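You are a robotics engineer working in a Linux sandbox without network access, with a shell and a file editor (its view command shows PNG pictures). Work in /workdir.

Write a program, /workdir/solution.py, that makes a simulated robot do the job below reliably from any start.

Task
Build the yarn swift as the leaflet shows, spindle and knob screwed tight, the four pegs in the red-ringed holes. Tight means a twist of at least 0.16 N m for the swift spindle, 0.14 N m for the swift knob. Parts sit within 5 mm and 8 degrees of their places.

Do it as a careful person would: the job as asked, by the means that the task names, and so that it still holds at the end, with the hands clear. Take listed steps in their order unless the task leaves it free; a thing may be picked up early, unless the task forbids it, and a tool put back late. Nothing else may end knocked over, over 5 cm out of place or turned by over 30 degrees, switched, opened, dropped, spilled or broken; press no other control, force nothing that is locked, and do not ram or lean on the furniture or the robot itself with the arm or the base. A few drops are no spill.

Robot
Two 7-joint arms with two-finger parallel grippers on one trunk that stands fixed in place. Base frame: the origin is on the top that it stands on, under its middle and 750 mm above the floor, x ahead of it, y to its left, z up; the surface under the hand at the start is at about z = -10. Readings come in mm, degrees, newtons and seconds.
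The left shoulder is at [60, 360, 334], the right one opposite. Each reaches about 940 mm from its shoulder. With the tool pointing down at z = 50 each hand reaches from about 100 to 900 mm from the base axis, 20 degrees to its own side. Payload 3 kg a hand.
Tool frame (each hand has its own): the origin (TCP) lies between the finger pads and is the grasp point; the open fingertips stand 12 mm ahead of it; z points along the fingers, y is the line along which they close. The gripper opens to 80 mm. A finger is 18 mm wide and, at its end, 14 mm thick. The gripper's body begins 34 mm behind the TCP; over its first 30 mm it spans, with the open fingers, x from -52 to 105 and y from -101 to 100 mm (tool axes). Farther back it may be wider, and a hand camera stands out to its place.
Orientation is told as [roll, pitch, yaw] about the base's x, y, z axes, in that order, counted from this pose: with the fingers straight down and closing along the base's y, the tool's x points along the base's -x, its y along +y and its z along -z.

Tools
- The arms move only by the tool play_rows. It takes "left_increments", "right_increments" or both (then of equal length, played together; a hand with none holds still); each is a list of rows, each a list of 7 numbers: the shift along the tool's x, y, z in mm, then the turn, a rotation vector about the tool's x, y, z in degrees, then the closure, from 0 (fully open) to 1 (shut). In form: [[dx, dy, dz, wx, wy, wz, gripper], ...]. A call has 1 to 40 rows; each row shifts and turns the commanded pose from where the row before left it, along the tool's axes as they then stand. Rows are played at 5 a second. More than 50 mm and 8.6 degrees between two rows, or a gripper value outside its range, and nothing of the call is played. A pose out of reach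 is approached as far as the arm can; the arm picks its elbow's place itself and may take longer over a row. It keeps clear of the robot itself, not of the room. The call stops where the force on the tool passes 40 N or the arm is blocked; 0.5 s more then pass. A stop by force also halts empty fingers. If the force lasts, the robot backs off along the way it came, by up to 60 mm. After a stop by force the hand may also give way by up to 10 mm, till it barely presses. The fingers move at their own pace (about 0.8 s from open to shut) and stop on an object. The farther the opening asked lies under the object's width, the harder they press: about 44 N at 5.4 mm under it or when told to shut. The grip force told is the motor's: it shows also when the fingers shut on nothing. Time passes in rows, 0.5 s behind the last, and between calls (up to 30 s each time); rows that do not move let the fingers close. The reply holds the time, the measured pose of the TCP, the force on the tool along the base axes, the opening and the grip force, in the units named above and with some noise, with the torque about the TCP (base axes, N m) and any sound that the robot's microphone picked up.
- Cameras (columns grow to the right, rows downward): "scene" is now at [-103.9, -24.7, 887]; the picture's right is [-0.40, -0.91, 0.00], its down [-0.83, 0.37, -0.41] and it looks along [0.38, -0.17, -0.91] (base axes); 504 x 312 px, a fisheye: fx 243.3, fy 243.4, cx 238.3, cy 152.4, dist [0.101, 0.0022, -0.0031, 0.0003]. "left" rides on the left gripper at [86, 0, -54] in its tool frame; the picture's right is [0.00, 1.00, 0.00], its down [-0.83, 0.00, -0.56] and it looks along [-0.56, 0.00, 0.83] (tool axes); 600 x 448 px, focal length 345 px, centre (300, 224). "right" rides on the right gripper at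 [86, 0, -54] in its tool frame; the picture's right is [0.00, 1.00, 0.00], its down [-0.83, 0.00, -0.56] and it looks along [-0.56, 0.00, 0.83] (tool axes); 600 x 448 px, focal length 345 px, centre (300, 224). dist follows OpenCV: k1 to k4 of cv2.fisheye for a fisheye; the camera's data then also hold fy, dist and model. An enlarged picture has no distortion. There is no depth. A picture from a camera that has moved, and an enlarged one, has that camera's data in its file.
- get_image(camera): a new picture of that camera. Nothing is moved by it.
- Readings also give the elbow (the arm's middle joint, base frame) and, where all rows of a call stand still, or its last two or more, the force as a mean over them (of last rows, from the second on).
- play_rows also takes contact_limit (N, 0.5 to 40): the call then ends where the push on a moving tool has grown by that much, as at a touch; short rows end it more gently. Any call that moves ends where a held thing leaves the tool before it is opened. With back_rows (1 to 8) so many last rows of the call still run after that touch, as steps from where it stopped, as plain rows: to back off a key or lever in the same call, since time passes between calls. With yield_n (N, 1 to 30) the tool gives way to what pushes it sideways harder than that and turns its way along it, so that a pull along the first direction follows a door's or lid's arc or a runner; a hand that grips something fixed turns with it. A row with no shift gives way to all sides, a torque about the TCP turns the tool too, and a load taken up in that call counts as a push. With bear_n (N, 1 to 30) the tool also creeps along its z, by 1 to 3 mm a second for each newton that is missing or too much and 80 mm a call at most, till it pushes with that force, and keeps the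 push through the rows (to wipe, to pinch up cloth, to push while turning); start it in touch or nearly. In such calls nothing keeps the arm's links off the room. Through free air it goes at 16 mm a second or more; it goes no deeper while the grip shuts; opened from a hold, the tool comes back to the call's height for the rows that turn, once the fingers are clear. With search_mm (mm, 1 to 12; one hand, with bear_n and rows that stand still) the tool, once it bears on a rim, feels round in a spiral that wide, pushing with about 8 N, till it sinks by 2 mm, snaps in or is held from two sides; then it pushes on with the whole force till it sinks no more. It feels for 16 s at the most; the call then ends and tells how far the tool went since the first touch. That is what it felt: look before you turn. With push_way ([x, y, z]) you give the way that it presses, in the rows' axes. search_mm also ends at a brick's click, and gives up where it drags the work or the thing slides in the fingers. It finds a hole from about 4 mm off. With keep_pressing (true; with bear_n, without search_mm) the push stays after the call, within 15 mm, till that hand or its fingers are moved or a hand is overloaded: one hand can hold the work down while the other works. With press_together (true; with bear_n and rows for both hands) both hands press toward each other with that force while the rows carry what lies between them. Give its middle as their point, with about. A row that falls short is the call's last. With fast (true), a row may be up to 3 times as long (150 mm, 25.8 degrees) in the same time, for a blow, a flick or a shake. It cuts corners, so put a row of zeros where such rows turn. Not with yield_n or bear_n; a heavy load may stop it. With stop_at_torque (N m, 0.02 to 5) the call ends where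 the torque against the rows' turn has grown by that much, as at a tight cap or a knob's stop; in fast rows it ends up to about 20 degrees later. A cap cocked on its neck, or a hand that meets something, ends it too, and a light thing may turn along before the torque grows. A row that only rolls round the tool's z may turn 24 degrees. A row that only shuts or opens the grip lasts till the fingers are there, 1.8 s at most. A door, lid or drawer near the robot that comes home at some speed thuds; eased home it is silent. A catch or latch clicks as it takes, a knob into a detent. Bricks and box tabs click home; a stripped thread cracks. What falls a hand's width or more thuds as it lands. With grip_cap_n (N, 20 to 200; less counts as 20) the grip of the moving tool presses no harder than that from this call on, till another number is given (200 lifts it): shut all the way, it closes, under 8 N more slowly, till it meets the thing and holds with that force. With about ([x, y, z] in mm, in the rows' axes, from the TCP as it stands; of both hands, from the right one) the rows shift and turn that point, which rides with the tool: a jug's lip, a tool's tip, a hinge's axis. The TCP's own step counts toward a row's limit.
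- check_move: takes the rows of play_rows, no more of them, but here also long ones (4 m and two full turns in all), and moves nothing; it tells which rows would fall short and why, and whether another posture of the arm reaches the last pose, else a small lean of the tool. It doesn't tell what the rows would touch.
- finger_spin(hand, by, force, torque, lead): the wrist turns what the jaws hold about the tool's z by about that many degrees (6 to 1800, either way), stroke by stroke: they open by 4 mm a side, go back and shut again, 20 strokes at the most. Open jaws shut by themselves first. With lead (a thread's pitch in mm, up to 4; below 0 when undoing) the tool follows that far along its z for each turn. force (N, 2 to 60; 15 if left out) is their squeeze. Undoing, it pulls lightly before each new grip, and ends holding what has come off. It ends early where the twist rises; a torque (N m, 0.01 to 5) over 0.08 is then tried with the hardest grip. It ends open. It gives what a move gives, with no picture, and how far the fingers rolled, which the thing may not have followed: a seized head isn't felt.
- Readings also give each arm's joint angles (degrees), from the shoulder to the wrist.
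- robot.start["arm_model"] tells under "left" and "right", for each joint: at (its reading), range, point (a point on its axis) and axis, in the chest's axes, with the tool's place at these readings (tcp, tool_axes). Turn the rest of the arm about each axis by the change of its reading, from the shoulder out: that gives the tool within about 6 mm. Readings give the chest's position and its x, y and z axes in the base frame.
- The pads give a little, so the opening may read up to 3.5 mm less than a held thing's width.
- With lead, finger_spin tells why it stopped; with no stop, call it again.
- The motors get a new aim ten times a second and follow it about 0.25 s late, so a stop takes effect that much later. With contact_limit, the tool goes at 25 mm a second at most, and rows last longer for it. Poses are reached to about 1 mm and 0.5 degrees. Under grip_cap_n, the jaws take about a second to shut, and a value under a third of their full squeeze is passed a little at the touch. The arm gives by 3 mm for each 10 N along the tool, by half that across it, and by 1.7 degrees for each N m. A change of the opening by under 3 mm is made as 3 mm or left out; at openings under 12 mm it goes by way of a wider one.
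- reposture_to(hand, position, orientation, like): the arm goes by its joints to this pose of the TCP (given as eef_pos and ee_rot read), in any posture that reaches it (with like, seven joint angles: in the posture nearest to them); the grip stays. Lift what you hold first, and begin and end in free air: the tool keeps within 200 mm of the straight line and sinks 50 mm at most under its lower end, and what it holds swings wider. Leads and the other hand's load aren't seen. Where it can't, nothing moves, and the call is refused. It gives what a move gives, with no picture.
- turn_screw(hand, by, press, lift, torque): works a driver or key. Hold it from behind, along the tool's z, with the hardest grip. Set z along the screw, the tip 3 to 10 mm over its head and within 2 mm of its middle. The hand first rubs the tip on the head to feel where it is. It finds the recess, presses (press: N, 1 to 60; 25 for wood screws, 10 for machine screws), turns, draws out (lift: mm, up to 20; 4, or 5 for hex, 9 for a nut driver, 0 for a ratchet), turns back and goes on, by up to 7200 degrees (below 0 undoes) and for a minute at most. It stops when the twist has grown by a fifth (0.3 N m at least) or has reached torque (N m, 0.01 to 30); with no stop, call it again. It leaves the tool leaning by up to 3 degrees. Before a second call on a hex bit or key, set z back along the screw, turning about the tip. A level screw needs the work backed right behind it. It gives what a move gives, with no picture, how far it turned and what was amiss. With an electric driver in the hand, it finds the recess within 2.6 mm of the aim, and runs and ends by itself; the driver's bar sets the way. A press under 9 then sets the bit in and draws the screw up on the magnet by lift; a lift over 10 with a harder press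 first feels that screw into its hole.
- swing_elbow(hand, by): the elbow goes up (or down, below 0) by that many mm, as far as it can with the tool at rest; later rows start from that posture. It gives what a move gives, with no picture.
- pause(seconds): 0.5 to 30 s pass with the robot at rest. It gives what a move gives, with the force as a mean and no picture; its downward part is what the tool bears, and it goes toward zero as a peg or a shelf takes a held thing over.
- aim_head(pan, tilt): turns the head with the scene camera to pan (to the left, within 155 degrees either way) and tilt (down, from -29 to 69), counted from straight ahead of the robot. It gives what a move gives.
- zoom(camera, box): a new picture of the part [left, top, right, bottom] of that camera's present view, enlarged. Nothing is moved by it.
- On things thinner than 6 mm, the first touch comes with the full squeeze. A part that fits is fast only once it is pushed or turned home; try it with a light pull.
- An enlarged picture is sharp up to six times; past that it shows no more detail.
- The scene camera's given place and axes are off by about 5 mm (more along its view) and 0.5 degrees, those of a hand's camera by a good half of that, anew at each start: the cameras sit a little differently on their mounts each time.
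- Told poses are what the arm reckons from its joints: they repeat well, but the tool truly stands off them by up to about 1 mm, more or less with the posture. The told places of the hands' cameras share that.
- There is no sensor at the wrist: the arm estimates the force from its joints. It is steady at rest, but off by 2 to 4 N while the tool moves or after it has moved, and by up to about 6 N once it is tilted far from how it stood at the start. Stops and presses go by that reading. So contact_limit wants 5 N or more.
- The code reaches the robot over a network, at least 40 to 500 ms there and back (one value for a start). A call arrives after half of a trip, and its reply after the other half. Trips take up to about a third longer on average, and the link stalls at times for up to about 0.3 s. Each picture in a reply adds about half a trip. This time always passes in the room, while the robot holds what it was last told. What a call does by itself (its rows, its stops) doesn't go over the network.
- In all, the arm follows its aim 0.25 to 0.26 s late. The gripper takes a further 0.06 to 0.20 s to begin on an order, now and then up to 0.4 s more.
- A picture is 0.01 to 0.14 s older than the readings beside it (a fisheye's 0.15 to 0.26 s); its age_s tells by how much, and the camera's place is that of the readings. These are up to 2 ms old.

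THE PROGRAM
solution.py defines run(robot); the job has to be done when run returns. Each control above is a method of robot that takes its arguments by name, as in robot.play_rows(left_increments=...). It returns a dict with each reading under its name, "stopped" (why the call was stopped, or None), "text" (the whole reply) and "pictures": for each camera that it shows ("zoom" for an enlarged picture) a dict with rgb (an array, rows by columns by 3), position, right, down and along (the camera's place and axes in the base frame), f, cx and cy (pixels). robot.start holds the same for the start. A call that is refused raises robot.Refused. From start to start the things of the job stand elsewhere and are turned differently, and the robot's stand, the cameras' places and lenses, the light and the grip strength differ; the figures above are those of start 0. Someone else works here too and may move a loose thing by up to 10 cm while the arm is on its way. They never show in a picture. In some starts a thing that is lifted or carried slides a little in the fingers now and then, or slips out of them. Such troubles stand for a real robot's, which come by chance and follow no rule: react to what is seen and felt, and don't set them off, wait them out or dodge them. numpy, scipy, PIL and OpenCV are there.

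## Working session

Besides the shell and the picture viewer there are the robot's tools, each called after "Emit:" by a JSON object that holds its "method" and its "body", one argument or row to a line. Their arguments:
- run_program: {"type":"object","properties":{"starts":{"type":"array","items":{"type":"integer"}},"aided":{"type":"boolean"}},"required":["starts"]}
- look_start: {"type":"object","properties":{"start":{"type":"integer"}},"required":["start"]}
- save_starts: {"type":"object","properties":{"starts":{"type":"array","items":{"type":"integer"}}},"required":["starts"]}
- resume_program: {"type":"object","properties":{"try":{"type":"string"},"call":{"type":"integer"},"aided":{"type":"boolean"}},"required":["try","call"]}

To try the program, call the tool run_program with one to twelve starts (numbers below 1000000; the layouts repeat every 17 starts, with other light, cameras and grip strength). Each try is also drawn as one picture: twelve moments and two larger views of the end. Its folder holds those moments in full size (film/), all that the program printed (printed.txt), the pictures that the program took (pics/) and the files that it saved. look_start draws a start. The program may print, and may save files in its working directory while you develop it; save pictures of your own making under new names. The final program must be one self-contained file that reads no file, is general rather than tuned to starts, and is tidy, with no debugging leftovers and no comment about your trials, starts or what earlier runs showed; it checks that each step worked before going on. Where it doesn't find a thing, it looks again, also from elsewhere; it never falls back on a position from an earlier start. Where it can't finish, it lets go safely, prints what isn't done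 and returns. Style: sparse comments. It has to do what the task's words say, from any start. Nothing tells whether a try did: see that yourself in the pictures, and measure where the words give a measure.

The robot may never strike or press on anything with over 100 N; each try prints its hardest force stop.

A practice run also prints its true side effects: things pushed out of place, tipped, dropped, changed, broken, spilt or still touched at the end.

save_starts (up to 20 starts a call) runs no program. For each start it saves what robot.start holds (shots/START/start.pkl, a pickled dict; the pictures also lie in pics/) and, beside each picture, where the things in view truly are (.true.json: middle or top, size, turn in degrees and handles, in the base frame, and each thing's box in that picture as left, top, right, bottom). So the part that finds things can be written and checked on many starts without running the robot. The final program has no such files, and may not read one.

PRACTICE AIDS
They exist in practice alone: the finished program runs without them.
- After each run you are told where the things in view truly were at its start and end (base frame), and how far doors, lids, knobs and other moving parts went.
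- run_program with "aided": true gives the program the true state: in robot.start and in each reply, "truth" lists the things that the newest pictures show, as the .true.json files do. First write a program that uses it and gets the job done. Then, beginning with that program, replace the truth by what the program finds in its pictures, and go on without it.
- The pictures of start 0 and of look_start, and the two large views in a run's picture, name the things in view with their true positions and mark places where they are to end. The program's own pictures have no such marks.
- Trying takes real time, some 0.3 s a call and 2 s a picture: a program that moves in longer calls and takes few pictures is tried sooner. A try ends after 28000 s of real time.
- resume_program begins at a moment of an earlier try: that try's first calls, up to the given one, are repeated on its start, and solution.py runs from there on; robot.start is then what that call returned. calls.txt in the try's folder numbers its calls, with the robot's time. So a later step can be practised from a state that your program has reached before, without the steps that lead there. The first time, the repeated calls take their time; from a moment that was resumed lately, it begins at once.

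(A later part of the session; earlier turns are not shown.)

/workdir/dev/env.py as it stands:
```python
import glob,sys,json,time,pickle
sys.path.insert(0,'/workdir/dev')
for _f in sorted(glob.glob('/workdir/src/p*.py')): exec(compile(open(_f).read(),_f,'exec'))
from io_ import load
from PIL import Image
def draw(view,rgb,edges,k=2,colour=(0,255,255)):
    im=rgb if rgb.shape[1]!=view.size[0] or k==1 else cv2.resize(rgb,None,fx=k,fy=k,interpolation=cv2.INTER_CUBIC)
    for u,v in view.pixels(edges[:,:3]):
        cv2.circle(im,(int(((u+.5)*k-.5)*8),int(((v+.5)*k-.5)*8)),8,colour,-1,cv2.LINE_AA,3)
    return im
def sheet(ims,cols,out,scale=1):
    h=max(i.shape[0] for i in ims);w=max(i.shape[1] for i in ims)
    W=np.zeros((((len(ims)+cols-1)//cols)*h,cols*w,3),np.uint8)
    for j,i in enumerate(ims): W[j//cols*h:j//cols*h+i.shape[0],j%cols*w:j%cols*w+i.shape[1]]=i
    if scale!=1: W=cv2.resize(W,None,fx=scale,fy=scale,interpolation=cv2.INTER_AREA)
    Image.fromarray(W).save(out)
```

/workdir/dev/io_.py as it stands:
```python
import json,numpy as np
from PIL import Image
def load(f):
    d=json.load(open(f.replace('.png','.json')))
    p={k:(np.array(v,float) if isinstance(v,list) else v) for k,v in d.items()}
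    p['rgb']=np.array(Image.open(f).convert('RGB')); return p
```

```bash
cd /workdir; cat src/p3*; cat dev/close.py; cat /tmp/t.py; cat dev/trial.py; ls runs | tail -5; ls runs/079* runs/080* | head -80
```

```text
# ---------------------------------------------------------------- seeing

class View:
    """One undistorted picture with its camera, and the solids that may hide things in it."""

    def __init__(self, picture, correction=np.eye(4), blockers=()):
        self.pose = correction @ frame(picture['position'], picture['along'], np.array(picture['right']))
        self.f, self.middle = picture['f'], np.array([picture['cx'], picture['cy']]) - .5
        mix = np.array([[.33, .33, .33], [.8, -.8, 0], [.3, .3, -.6]], np.float32)
        colours = picture['rgb'].astype(np.float32) @ mix.T
        self.colours = colours / (np.median(colours[..., 0]) / 2 + 55)
        self.size = np.array(colours.shape[1::-1])
        self.blockers, self.fields = list(blockers), {}

    @property
    def eye(self):
        return self.pose[:3, 3]

    def pixels(self, points, pose=None):
        p = carry(inv(self.pose if pose is None else pose), points)
        return self.middle + self.f * p[..., :2] / np.maximum(p[..., 2:], 1)

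    def frames(self, points, margin=3):
        uv = self.pixels(points)
        return ((uv > margin) & (uv < self.size - 1 - margin)).all(-1)

    def pixel_size(self, point):
        return max(dot(point - self.eye, self.pose[:3, 2]), 40) / self.f

    def normals(self, edges):
        along = self.pixels(edges[:, :3] + .1 * edges[:, 3:]) - self.pixels(edges[:, :3])
        return unit(along[:, ::-1] * [1, -1])

    def sample(self, pixels, sigma):
        """The blurred colours at an array of pixels."""
        flat = pixels.reshape(-1, 2)
        low = np.clip(flat.min(0) - 3 * sigma - 1, 0, self.size - 2).astype(int)
        high = np.clip(flat.max(0) + 3 * sigma + 2, low + 2, self.size).astype(int)
        patch = cv2.GaussianBlur(self.colours[low[1]:high[1], low[0]:high[0]], (0, 0), sigma)
        grid = np.float32(pixels - low).reshape(-1, *pixels.shape[-2:])
        return cv2.remap(patch, grid, None, cv2.INTER_LINEAR,
                         borderMode=cv2.BORDER_REPLICATE).reshape(*pixels.shape[:-1], 3)

    def field(self, spread):
        """The direction of the edges round each pixel, as a vector of twice their angle."""
        spread = 2 ** (round(2 * np.log2(spread)) / 2)
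        if spread not in self.fields:
            sigma, uu, vv, uv = max(.7, spread / 3), 0, 0, 0
            for channel in cv2.split(self.colours):
                smooth = cv2.GaussianBlur(channel, (0, 0), sigma)
                du, dv = (cv2.Sobel(smooth, -1, *way, scale=sigma / 8) for way in ((1, 0), (0, 1)))
                uu, vv, uv = uu + du * du, vv + dv * dv, uv + du * dv
            field = np.dstack([uu - vv, 2 * uv]) / (uu + vv + .02 ** 2 + 3 * np.median(uu + vv))[..., None]
            self.fields = dict([*self.fields.items()][-2:])
            self.fields[spread] = cv2.GaussianBlur(field, (0, 0), spread)
        return self.fields[spread]

    def hides(self, points, solids):
        way, hidden = unit(self.eye - points), np.zeros(len(points), bool)
        far, t = .8 * norm(self.eye - points, axis=1), np.full(len(points), 1.5)
        for _ in range(24):
            room = solid_distance(points + way * np.minimum(t, far)[:, None], solids)
            hidden |= room < -.3
            t += np.maximum(room, 1.5 + .02 * t)
        return hidden

    def expected_edges(self, thing, solids, move=np.eye(4)):
        edges = thing.edges(self.eye, np.clip(7 * self.pixel_size(thing.spot), 1, 4), move)
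        edges = edges[self.frames(edges[:, :3])]
        return edges[~self.hides(edges[:, :3], self.blockers + solids)] if len(edges) else edges

    def colour(self, points):
        """Median brightness, redness and yellowness at those of the points that are in the picture."""
        points = points[self.frames(points)]
        return np.median(self.sample(self.pixels(points), 1), axis=0) if len(points) else np.zeros(3)

    def nearest_edges(self, edges, reach):
        """For each expected edge point: how far aside a real edge runs, and how clear that is."""
        step = max(1., reach / 6)
        offsets = np.arange(-int(reach / step) - 2, int(reach / step) + 3) * step
        normal = self.normals(edges)[:, None]
        spots = self.pixels(edges[:, :3])[:, None] + normal * offsets[:, None]
        along = 1.5 * step * normal[..., ::-1] * [1, -1]
        left, middle, right = self.sample(np.stack([spots - along, spots, spots + along]), .7 * step)
        strip = (left + middle + right) / 3
        slope = norm(strip[:, 2:] - strip[:, :-2], axis=-1) / 2
        before, peak, after = slope[:, :-2], slope[:, 1:-1], slope[:, 2:]
        sharp = (peak >= before) & (peak > after) & (peak > norm(right - left, axis=-1)[:, 2:-2] / 2)
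        aside = offsets[2:-2] + step * (after - before) / np.maximum(2 * (2 * peak - before - after), 1e-6)
        best = np.arange(len(edges)), (sharp * np.sqrt(peak) * np.exp(-(offsets[2:-2] / reach) ** 2)).argmax(1)
        clear = (sharp * peak ** 2 / (peak ** 2 + .018 ** 2))[best]
        return np.where(clear > 0, aside[best], 0), clear


def ring_and_wood(view, holes, scale):
    """The colours just round some holes and a little farther out."""
    return [view.colour(np.vstack([hole + circle(radius * scale, 0, 3)[:, :3] for hole in holes]))
            for radius in (8.2, 13)]


def redness(view, hole, scale):
    ring, wood = ring_and_wood(view, [hole], scale)
    return (ring[1] - ring[2]) / (ring[0] + .2) - (wood[1] - wood[2]) / (wood[0] + .2)


def paleness(view, bar):
    ring, wood = ring_and_wood(view, [bar.at(x, 0, Bar.THICK) for x in (-Bar.RINGED, Bar.RINGED)], bar.scale)
    return (wood[0] + .05) / (ring[0] + .05)


def nudge(pivot, x):
    """A small move (shift, rotation vector and perhaps growth) given in the frame `pivot`."""
    return pivot @ shift(x[:3]) @ spin(x[3:6]) @ np.diag([1 + sum(x[6:])] * 3 + [1]) @ inv(pivot)


def solve(observe, spread, reach):
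    """Finds the numbers x, expected at 0 +- spread, that lay the model's edges on the pictures' edges.

    observe(x) lists (view, edges, project), where project(x) gives those edges' pixels.
    Returns x and the share of the expected edges that was seen.
    """
    spread = np.array(spread, float)
    free, x = np.flatnonzero(spread), np.zeros(len(spread))
    for window in reach * np.array([1, .7, .45, .25, .1, 0]):
        terms = []
        for view, edges, project in observe(x):
            if len(edges) < 6:
                continue
            size = view.pixel_size(edges[:, :3].mean(0))
            pixels = max(window / size, 2.5, .6 / size)
            aside, clear = view.nearest_edges(edges, pixels)
            normal, here = view.normals(edges), project(x)
            J = np.stack([dot(project(x + .001 * np.eye(len(x))[i]) - here, normal) / .001 for i in free], 1)
            terms.append(np.column_stack([aside, clear, np.full(len(edges), pixels / 3.5),
                                          np.full(len(edges), min(1, 40 / len(edges))), J]))
        if not terms:
            return x, 0.
        terms = np.vstack(terms)
        (aside, clear, noise, share), J = terms.T[:4], terms[:, 4:]
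        miss = aside / 2
        for _ in range(5):
            weight = share * clear / (noise ** 2 + miss ** 2)
            step = np.linalg.solve((J.T * weight) @ J + np.diag(spread[free] ** -2),
                                   (J.T * weight) @ aside - x[free] / spread[free] ** 2)
            miss = aside - J @ step
        x[free] += step
    return x, float((clear * np.exp(-(miss / noise / 1.6) ** 2)).sum() / (len(miss) + 6))


def fit(view, things, spread, reach, pivot, solids=(), starts=(np.eye(4),)):
    """The move that lays the things on their picture, and its score.

    spread is the doubt in their shift and turn about `pivot`, after one of the starting moves; solids may hide them.
    """
    def attempt(start):
        def observe(x):
            move = start @ nudge(pivot, x)
            edges = np.vstack([view.expected_edges(thing, [*solids] + place_solids(
                move, [solid for other in things if other is not thing for solid in other.solids()]), move)
                for thing in things])
            yield view, edges, lambda y: view.pixels(carry(start @ nudge(pivot, y) @ inv(move), edges[:, :3]))

        x, score = solve(observe, spread, reach)
        return start @ nudge(pivot, x), score

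    return max(map(attempt, starts), key=lambda result: result[1])


def search(view, thing, turns, spots, slack, count, axis=Z):
    """The most promising moves of a thing, from the origin to one of the spots and by one of the turns."""
    best, which = np.full(len(spots), -1.), np.zeros(len(spots))
    tiles = np.unique(np.floor(spots[:, :2] / (.2 * view.eye[2] + 15 * slack)), axis=0, return_inverse=True)[1].ravel()
    for members in (np.flatnonzero(tiles == i) for i in np.unique(tiles)):
        middle = spots[members].mean(0)
        moves = np.float32((spots[members] - middle) @ view.pose[:3, :3])
        field = view.field(slack / view.pixel_size(middle + thing.spot))
        for turn in turns:
            edges = thing.edges(view.eye, 2.5 * slack, shift(middle) @ spin(axis, turn))
            edges = edges[::max(1, len(edges) // 50)]
            if not len(edges):
                continue
            p = np.float32(carry(inv(view.pose), edges[:, :3]))
            zoom = np.float32(view.f) / np.maximum(p[:, 2] + moves[:, 2:], 1)
            u, v = ((p[:, i] + moves[:, i:i + 1]) * zoom + np.float32(view.middle[i]) for i in (0, 1))
            nu, nv = view.normals(edges).T
            wanted = np.float32(np.stack([nu * nu - nv * nv, 2 * nu * nv], 1))
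            wanted -= .85 * wanted.mean(0)  # so that mere parallel lines count for little
            score = (cv2.remap(field, u, v, cv2.INTER_LINEAR).reshape(len(members), -1) @ wanted.ravel()
                     / norm(wanted, axis=1).sum())
            better = score > best[members]
            best[members[better]], which[members[better]] = score[better], turn
    return peaks(best, which, spots, 5 * slack, count, axis)


def peaks(scores, turns, spots, apart, count, axis=Z):
    found = []
    while len(found) < count and len(scores) and scores.max() > .03:
        i = scores.argmax()
        found.append(shift(spots[i]) @ spin(axis, turns[i]))
        scores[norm(spots - spots[i], axis=1) < apart] = -1
    return found


def search_plan(view, marking, rectangles, height, pitch, turns, count):
    """The poses in which weighted rectangles best match what `marking` marks in a plan of the table."""
    grid, matches = np.mgrid[-500:1300:pitch, -1300:1300:pitch, :1][..., 0].T + height * Z, []
    plan = np.float32(marking(view.sample(view.pixels(grid), pitch / 2.5), grid))
    for turn in turns:
        kernel = np.zeros((201, 201), np.float32)
        for x, y, weight in rectangles:
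            corners = carry(spin(Z, turn), [(x, y, 0), (-x, y, 0), (-x, -y, 0), (x, -y, 0)])
            cv2.polylines(kernel, [np.int32(corners[:, :2] / pitch + 100.5)], True, weight)
        kernel /= kernel[kernel > 0].sum()
        matches.append(cv2.filter2D(plan, -1, kernel, borderType=cv2.BORDER_CONSTANT).ravel())
    return peaks(np.max(matches, 0), turns[np.argmax(matches, 0)], grid.reshape(-1, 3), 80, count)


def find_top(view):
    """The pose of the table's top, told by the reddish band that runs round it."""
    def bands(plan, _):
        return np.minimum(
            5 * cv2.morphologyEx(plan[..., 1] / (plan[..., 0] + .3), cv2.MORPH_TOPHAT, np.ones((6, 6))), 1)
    rims = [(*(TOP[:2] - inset), weight)
            for inset, weight in ((4, .6), (14, 1), (24, 1), (34, .6), (74, -2), (-36, -1))]
    for top in search_plan(view, bands, rims, 0, 10, np.arange(-66, 67, 1.5), 1):
        return top
    raise Setback('the table was not found')


def find_streaks(view, height, scale, free):
    """The poses in which something of an arm's size stands out from the free part of the table."""
    def streaks(plan, grid):
        plan = np.uint8(np.clip(100 * plan + [0, 100, 100], 0, 255))
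        return np.minimum(norm(np.float32(plan) - cv2.medianBlur(plan, 25), axis=-1) / 25, 1) * free(grid)
    rectangles = [(185 * scale, 2, 1), (185 * scale, 8, 1), (210 * scale, 45, -1)]
    return search_plan(view, streaks, rectangles, height, 6, np.arange(0, 180, 3), 3)
exec(open('/workdir/dev/env.py').read()); exec(open('/workdir/dev/aid.py').read())
np.set_printoptions(precision=1,suppress=True,linewidth=200)
def seen(run,call):
    j=offline(run,call); e=shot(glob.glob(f'/workdir/runs/{run}*/d/{call:04d}.pkl')[0])
    arm=[a for a in j.arms if a.name==e['args']['camera']][0]; j.zoom=lambda *a:e['pic']
    return j,arm.look(),e
if __name__=='__main__':
    ims=[]
    for run,call in (('079',105),('079',106),('079',107),('079',108),('080',110),('080',112)):
        j,v,e=seen(run,call); k=Thing('knob','knob',shift(443,-262,j.table),j.scale); out=[]
        for reach in (7,4,2):
            f=j.refine(v,k,j.seen_solids(),reach); out.append('%d: %.2f %s'%(reach,f.score,f.spot[:2]))
            if reach!=4 and call in(105,107,112): ims.append(draw(v,e['pic']['rgb'].copy(),v.expected_edges(f,[]),1,(0,255,255))[74:374,150:450])
        print(run,call,*out)
    sheet(ims,6,'/tmp/s.png')
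__name__='x'
exec(open('/workdir/dev/close.py').read())
import os
full=offline('079',219); print([t.kind for t in full.things])
calls=sorted(int(f[-8:-4]) for f in glob.glob('/workdir/runs/079*/d/*.pkl'))
for c in calls:
    if 105<c<204 and c-1 in calls and c-2 not in calls:
        j,v,e=seen('079',c); solids=full.seen_solids(); 
        a=v.eye+v.pose[:3,2]*(j.table+18-v.eye[2])/v.pose[2,2]
        G=j.guesses(v,'knob',RESTS['knob'],solids,a[:2]+[[-270],[270]],6)[:2]
        for g in G:
            for k in (c-1,c+1,c+2):
                if k in calls and (k<c or c+1 in calls):
                    _,w,_=seen('079',k)
                    if w.frames(g.middle,100):
                        f=j.refine(w,g,solids,7); h=j.refine(w,g,solids,7,[shift(5*d) for d in (X,Y,-X,-Y)])
                        print(c,k,'%.2f'%g.score,g.middle[:2],'lean %.0f single %.2f multi %.2f'%(lean(g.pose),f.score,h.score),'hidden',w.hides(h.spine+25*unit(w.eye-h.spine),solids).mean().round(2)); break
"""Practice wrapper: logs what the job does, saves small copies of the fitted pictures."""
exec(open('/workdir/dev/env.py').read()); exec(open('/workdir/dev/aid.py').read())
import os,traceback,builtins
np.set_printoptions(precision=1,suppress=True,linewidth=200)
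LOG=[]; J=[None]; STOP=dict(setbacks=99,built=99)
class Halt(Exception): pass
def log(*a):
    with open('log.txt','a') as f: print('%4d'%J[0].spy.calls,*a,file=f)
def wrap(cls,name,before=None,after=None):
    f=getattr(cls,name)
    def g(self,*a,**k):
        m=before(self,*a,**k) if before else None
        r=f(self,*a,**k)
        if after: after(self,m,r,*a,**k)
        return r
    setattr(cls,name,g)
def d6(T): return np.r_[T[:3,3],rotvec(T)]
_init=Setback.__init__
def _sb(self,*a): Exception.__init__(self,*a); log('SETBACK',*a); keep(J[0]); STOP['setbacks']-=1
Setback.__init__=_sb
wrap(Job,'orient',None,lambda s,m,r:log('orient',round(s.table,1),round(s.scale,3),s.built[0].spot,[np.r_[(a.mount_error@a.mount-a.mount)[:3,3],rotvec(a.mount_error)*10] for a in s.arms]))
wrap(Job,'calibrate',None,lambda s,m,r,a,f:log(' cal',a.name,r and '%s %.3f %.2f'%(r.spot,r.scale,r.score)))
wrap(Job,'track',lambda s,a,t:(t.middle,t.score),lambda s,m,r,a,t:log(' track',a.name[0],t.form,bool(r),'%.2f>%.2f'%(m[1],t.score),t.middle,t.middle-m[0]))
wrap(Job,'inspect',lambda s,a,*v:a.hold,lambda s,m,r,a,*v:log(' inspect'+'2'*len(v),a.load.kind,'%.2f'%a.load.score,d6(a.hold@inv(m))))
wrap(Job,'watch',lambda s,a,k:(s.seat(k),s.cross),lambda s,m,r,a,k:log(' watch',k,'%.2f'%FIT[0],(s.seat(k)-m[0])[:2,3],'%.1f'%(s.cross-m[1]),'dz %.1f'%(r[1]-m[0])[2,3]))
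wrap(Job,'measure',None,lambda s,m,r,v,seat,t,*h:log(' measure',t.kind,'%.2f %.1f'%(t.score,r),'true',true_proud(s,t,seat)))
wrap(Arm,'lower',None,lambda s,m,r,*a:log(' short %.1f'%r))
def true_proud(s,t,seat):
    key={'washer':'brass','peg':'skein'}.get(t.kind,t.kind.split()[0]); T=[u for u in getattr(s.spy,'truth',[]) if key in u['name']]
    if not T: return None
    u=min(T,key=lambda u:norm(u['centre']-seat[:3,3]))
    return '%.1f'%(u['centre'][2]-seat[2,3]-s.scale*(22 if t.is_bar else t.shape.h[-1])/2),u['tilt']
wrap(Job,'take',lambda s,t,o:log('take',t.kind,o.arm.name,'cost %.0f'%o.cost,'tilt %.0f'%lean(o.pose@o.grip.pose@DOWN),'grip %d skew %d'%([np.allclose(o.grip.pose,g.pose) for g in grips(t)].index(True),o.grip.skew),o.path[0],o.posture.round()))
wrap(Job,'insert',lambda s,t,o,*a:log('insert',t.kind,o.arm.name,'cost %.0f'%o.cost,o.path[0],o.posture.round()))
wrap(Job,'close_on',None,lambda s,m,r,a,t,g:log(' gap %.1f of %.1f'%(a.gap,g.width),a.reading('gripper_force'),a.reading('wrist_force')))
wrap(Job,'hand_over',lambda s,a:log('hand_over',a.name))
wrap(Job,'set_down',lambda s,a,*x:log('set_down',a.name))
wrap(Job,'choose_cross',None,lambda s,m,r:log('cross',s.cross,r))
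wrap(Job,'twist',lambda s,a,t:s.spy.calls,lambda s,m,r,a,t:log(' twist %.2f'%r,(s.spy.calls-m)//6))
def _added(s,m,r,k):
    log('ADDED',k,'t=%.0f'%s.readings['time'])
    if len(s.built)>STOP['built']: raise Halt
wrap(Job,'add',None,_added)
def _rec(s):
    if STOP['setbacks']<0: raise Halt
wrap(Job,'recover',_rec)
FIT=[0]; GAP={}; _fit=fit
def fit(view,things,spread,reach,pivot,solids=(),starts=(np.eye(4),)):
    move,score=_fit(view,things,spread,reach,pivot,solids,starts); FIT[0]=score
    if view.size[0]<1000 and score>=getattr(view,'best',0):
        view.best=score; im=rgb_of(view).copy()
        for t in things: im=draw(view,im,view.expected_edges(t,list(solids),move),1,(0,200,255))
        Image.fromarray(im).save('v/%04d.jpg'%J[0].spy.calls,quality=80)
    return move,score
def keep(job): pickle.dump(snapshot(job),open('s/%04d.pkl'%job.spy.calls,'wb'))
RESUME=[]
_jinit=Job.__init__
def _ji(self,robot):
    if RESUME:
        pics={n:robot.get_image(camera=n)['pictures'][n] for n in SIDES}
        robot.start=dict(robot.pause(seconds=.5),pictures=pics)
    _jinit(self,robot); J[0]=self; os.makedirs('v',exist_ok=True); os.makedirs('s',exist_ok=True); self.spy=spy=spy_on(self)
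    if RESUME: restore(self,state_at(*RESUME)); spy.calls=RESUME[1]+3
    def call(name,**k):
        keep(self)
        try: r=spy(name,**k)
        except robot.Refused as e: log('  refused',name,str(e)[:150]); raise
        if r.get('stopped'): log('  stopped',name,r['stopped'][11:].replace(' hand','').replace('the ','')[:36])
        for a in self.arms:
            if a.load and a.closure==1 and abs(a.gap-GAP.get(a.name,0))>1.2: log('  GAP',a.name,a.load.kind,GAP.get(a.name),a.gap,name,a.tool[:3,3])
            GAP[a.name]=a.gap
        for line in r['text'].split('\n'):
            if 'sound' in line or 'heard' in line: log('  ',line[:150])
        return r
    self.call=call
Job.__init__=_ji
_run=run
def run(robot):
    try: _run(robot)
    except Halt: pass
    except Exception: log(traceback.format_exc()); raise
    try: verdict(robot)
    except Exception as e: builtins.print('no verdict',repr(e)[:50])
    L=open('log.txt').read().split('\n')
def verdict(robot):
    T=robot.get_image(camera='scene').get('truth'); j=J[0]
    if not T or len(j.built)<10: return
    foot=[t for t in T if 'foot' in t['name']][0]; z0=foot['foot_top_z'][0]; out=[]
    for key,h in (('spindle',118.5),('brass',143.3),('dark',156.3),('pale',156.3),('knob',187.3),('skein',209.3)):
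        for t in T:
            if key in t['name']: out.append('%s %.0f/%.0f/%d'%(key[:2],norm(np.subtract(t['centre'],foot['centre'])[:2])-(key=='skein')*140*j.scale,t['centre'][2]-z0-h*j.scale,t['tilt']))
    log('VERDICT',*out)
wrap(Job,'turn_cross',lambda s,t:s.cross,lambda s,m,r,t:log('turn_cross',r,'%.0f>%.0f'%(m,s.cross)))
_clings=Job.clings
def _cl(arm,peg):
    r=_clings(arm,peg); log(' clings',r,'%.2f'%FIT[0],d6(inv(arm.tool)@MOVE[0]@arm.tool)); return r
Job.clings=staticmethod(_cl)
MOVE=[0]; _fit2=fit
def fit(*a,**k):
    r=_fit2(*a,**k); MOVE[0]=r[0]; return r
wrap(Job,'rock',lambda s,a,p,an:log('rock',an))
wrap(Job,'ease_out',lambda s,a,b:len(a.trail),lambda s,m,r,a,b:len(a.trail)>m and log('ease_out',a.trail[-1]-a.tool[:3,3]))
def _refined(s,m,r,v,t,solids,reach):
    if reach==7:
        log('  close',t.form,'%.2f>%.2f'%(t.score,r.score),r.middle,'moved %.1f lean %.0f'%(norm(r.middle-t.middle),lean(r.pose)))
wrap(Job,'refine',None,_refined)
078_start260
078_start261
078_start262
079_start262
080_start262
runs/079_start262:
calls.txt
d
film
film.png
log.txt
pics
printed.txt
s
solution.py
v

runs/080_start262:
calls.txt
d
film
film.png
log.txt
pics
printed.txt
s
solution.py
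v
```

```bash
cd /workdir; cat dev/env.py dev/aid.py; ls runs/079_start262/s | tail -3; sed -i "s/offline('079',219)/offline('079',216)/" /tmp/t.py; time timeout 560 python /tmp/t.py
```

```text
import glob,sys,json,time,pickle
sys.path.insert(0,'/workdir/dev')
for _f in sorted(glob.glob('/workdir/src/p*.py')): exec(compile(open(_f).read(),_f,'exec'))
from io_ import load
from PIL import Image
def draw(view,rgb,edges,k=2,colour=(0,255,255)):
    im=rgb if rgb.shape[1]!=view.size[0] or k==1 else cv2.resize(rgb,None,fx=k,fy=k,interpolation=cv2.INTER_CUBIC)
    for u,v in view.pixels(edges[:,:3]):
        cv2.circle(im,(int(((u+.5)*k-.5)*8),int(((v+.5)*k-.5)*8)),8,colour,-1,cv2.LINE_AA,3)
    return im
def sheet(ims,cols,out,scale=1):
    h=max(i.shape[0] for i in ims);w=max(i.shape[1] for i in ims)
    W=np.zeros((((len(ims)+cols-1)//cols)*h,cols*w,3),np.uint8)
    for j,i in enumerate(ims): W[j//cols*h:j//cols*h+i.shape[0],j%cols*w:j%cols*w+i.shape[1]]=i
    if scale!=1: W=cv2.resize(W,None,fx=scale,fy=scale,interpolation=cv2.INTER_AREA)
    Image.fromarray(W).save(out)
def true_things(truth):
    """Poses from the practice truth."""
    out=[]; s=None
    for t in truth:
        if 'arm' in t['name'] and t['tilt']<3: s=t['size'][0]/380
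    if s is None:
        s=[t['size'][0]/170 for t in truth if 'foot' in t['name']][0]
    for t in truth:
        n=t['name']; c=np.array(t['centre'],float)
        kind={'limestone swift foot':'foot','brass washer':'washer','dark swift arm':'dark arm','pale swift arm':'pale arm','skein peg':'peg','swift spindle':'spindle','swift knob':'knob','leaflet':'leaflet'}.get(n)
        if kind is None: continue
        sh=SHAPES[kind]
        if kind=='leaflet':
            k=t['size'][0]/426
            out.append(Thing(kind,kind,shift(c[0],c[1],t['foot_top_z'][0])@spin(Z,t['yaw'])@shift(0,-t['size'][1]/2,0),k)); continue
        L=22 if 'arm' in kind else sh.h[-1]
        if t['tilt']>60 and 'arm' not in kind: T=shift(c)@spin(Z,t['yaw']+180)@spin(Y,90)@shift(0,0,-L*s/2)
        else: T=shift(c)@spin(Z,t['yaw'])@shift(0,0,-L*s/2)
        out.append(Thing(kind,{'washer':'washer on block','peg':'peg in block'}.get(kind,kind) if t['tilt']<20 and c[2]<100 else kind,T,s))
    return out,s
def layout(i):
    T={}
    for j in [i%17]+[k for k in (17,28,34,45,51,62) if k%17==i%17]:
        for f in sorted(glob.glob(f'/workdir/shots/{j}/pics/*.true.json')):
            for t in json.load(open(f))['things']:
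                if not any(u['name']==t['name'] and norm(np.subtract(u['centre'],t['centre']))<10 for u in T.values()): T[len(T)]=t
    if i%17==10: T[99]=dict(name='leaflet',centre=[635,-274,116],size=[398,182,251],yaw=-108,tilt=0,foot_top_z=[-9,242])
    return list(T.values())

def spy_on(c):
    """Saves every enlarged picture with the readings beside it."""
    import os; os.makedirs('d',exist_ok=True)
    call=c.call
    def spy(name,**k):
        r=call(name,**k); spy.calls+=1
        if 'truth' in r: spy.truth=r['truth']
        if name in('zoom','get_image'):
            p=dict(r['pictures']['zoom' if name=='zoom' else k['camera']]); p['rgb']=cv2.imencode('.png',p['rgb'])[1]
            pickle.dump(dict(pic=p,name=name,args=k,tag=spy.tag,readings={a:b for a,b in c.readings.items() if a not in('pictures','truth')},truth=r.get('truth')),open(f'd/{spy.calls:04d}.pkl','wb'))
        return r
    spy.calls=0; spy.tag=''; c.call=spy
    return spy
def shot(f):
    e=pickle.load(open(f,'rb')); e['pic']['rgb']=cv2.imdecode(e['pic']['rgb'],1); return e
class Replay:
    """Stands in for the robot: gives back the saved pictures of a collecting run in their order."""
    class Refused(Exception): pass
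    def __init__(self,run):
        self.shots=[shot(f) for f in sorted(glob.glob(f'/workdir/runs/{run}/d/*.pkl'))]; self.i=0
        self.start=dict(pickle.load(open('/workdir/shots/0/start.pkl','rb')))
        self.truth=[e['truth'] for e in self.shots if e['name']=='get_image'][0]
    def cell(self):
        c=Cell(self); c.readings=self.shots[0]['readings']; c.park=lambda:None; return c
    def aim_head(self,**k): return {}
    def next(self,key):
        self.i+=1; return {'pictures':{key:self.shots[self.i-1]['pic']}}
    def get_image(self,camera): return self.next(camera)
    def zoom(self,**k): return self.next('zoom')
def rgb_of(v):
    mix=np.array([[.33,.33,.33],[.8,-.8,0],[.3,.3,-.6]]); return np.clip(v.colours@inv(mix).T*115,0,255).astype(np.uint8)

def snapshot(self):
    return dict(things=[dict(vars(t)) for t in self.things],built=[self.things.index(t) for t in self.built],
        plain={k:v for k,v in vars(self).items() if k not in('robot','readings','things','built','arms','spy','call','leave_stand','mirages','threaded')},threaded=self.things.index(self.threaded) if self.threaded else None,
        readings={a:b for a,b in self.readings.items() if a not in('pictures','truth')},
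        arms=[dict(mount=a.mount,mount_error=a.mount_error,hold=a.hold,closure=a.closure,trail=a.trail,grip=a.grip and tuple(a.grip),load=self.things.index(a.load) if a.load else None) for a in self.arms])
def restore(job,S):
    job.things=[]
    for d in S['things']:
        t=Thing.__new__(Thing); t.misses=0; t.socket=None; vars(t).update(d); job.things.append(t)
    job.built=[job.things[i] for i in S['built']]; vars(job).update(S['plain']); job.threaded=None if S.get('threaded') is None else job.things[S['threaded']]
    for a,d in zip(job.arms,S['arms']):
        vars(a).update(d); a.grip=d['grip'] and Grip(*d['grip']); a.load=None if d['load'] is None else job.things[d['load']]
def state_at(run,call):
    """The job's state as the given call returned and just before the next one."""
    return pickle.load(open(glob.glob(f'/workdir/runs/{run}*/s/{call:04d}.pkl')[0],'rb'))
class Dead:
    class Refused(Exception): pass
    start=None
def offline(run,call):
    Dead.start=dict(pickle.load(open('/workdir/shots/0/start.pkl','rb')))
    job=Job(Dead()); S=state_at(run,call); restore(job,S); job.readings=S['readings']; return job
def overview_of(f):
    import os
    fs=[g for g in sorted(glob.glob(os.path.dirname(f)+'/*.pkl')) if g>=f][:8]
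    R=Replay.__new__(Replay); R.shots=[shot(g) for g in fs]; R.i=0; R.start=dict(pickle.load(open('/workdir/shots/0/start.pkl','rb')))
    c=R.cell(); return c,c.overview()
0216.pkl
0217.pkl
0218.pkl
['leaflet', 'foot', 'spindle', 'washer', 'dark arm', 'pale arm', 'peg', 'peg', 'peg']
106 105 0.63 [ 443.1 -261.6] lean 0 single 0.70 multi 0.70 hidden 0.0
106 105 0.38 [ 448.4 -267. ] lean 0 single 0.24 multi 0.72 hidden 0.0
116 115 0.42 [ 213.  -144.6] lean 117 single 0.30 multi 0.46 hidden 0.0
169 170 0.50 [ 117.5 -229.8] lean 118 single 0.45 multi 0.49 hidden 0.0
193 194 0.39 [630. 451.] lean 92 single 0.33 multi 0.36 hidden 0.0
real	0m44.780s
user	0m44.452s
sys	0m0.314s
```

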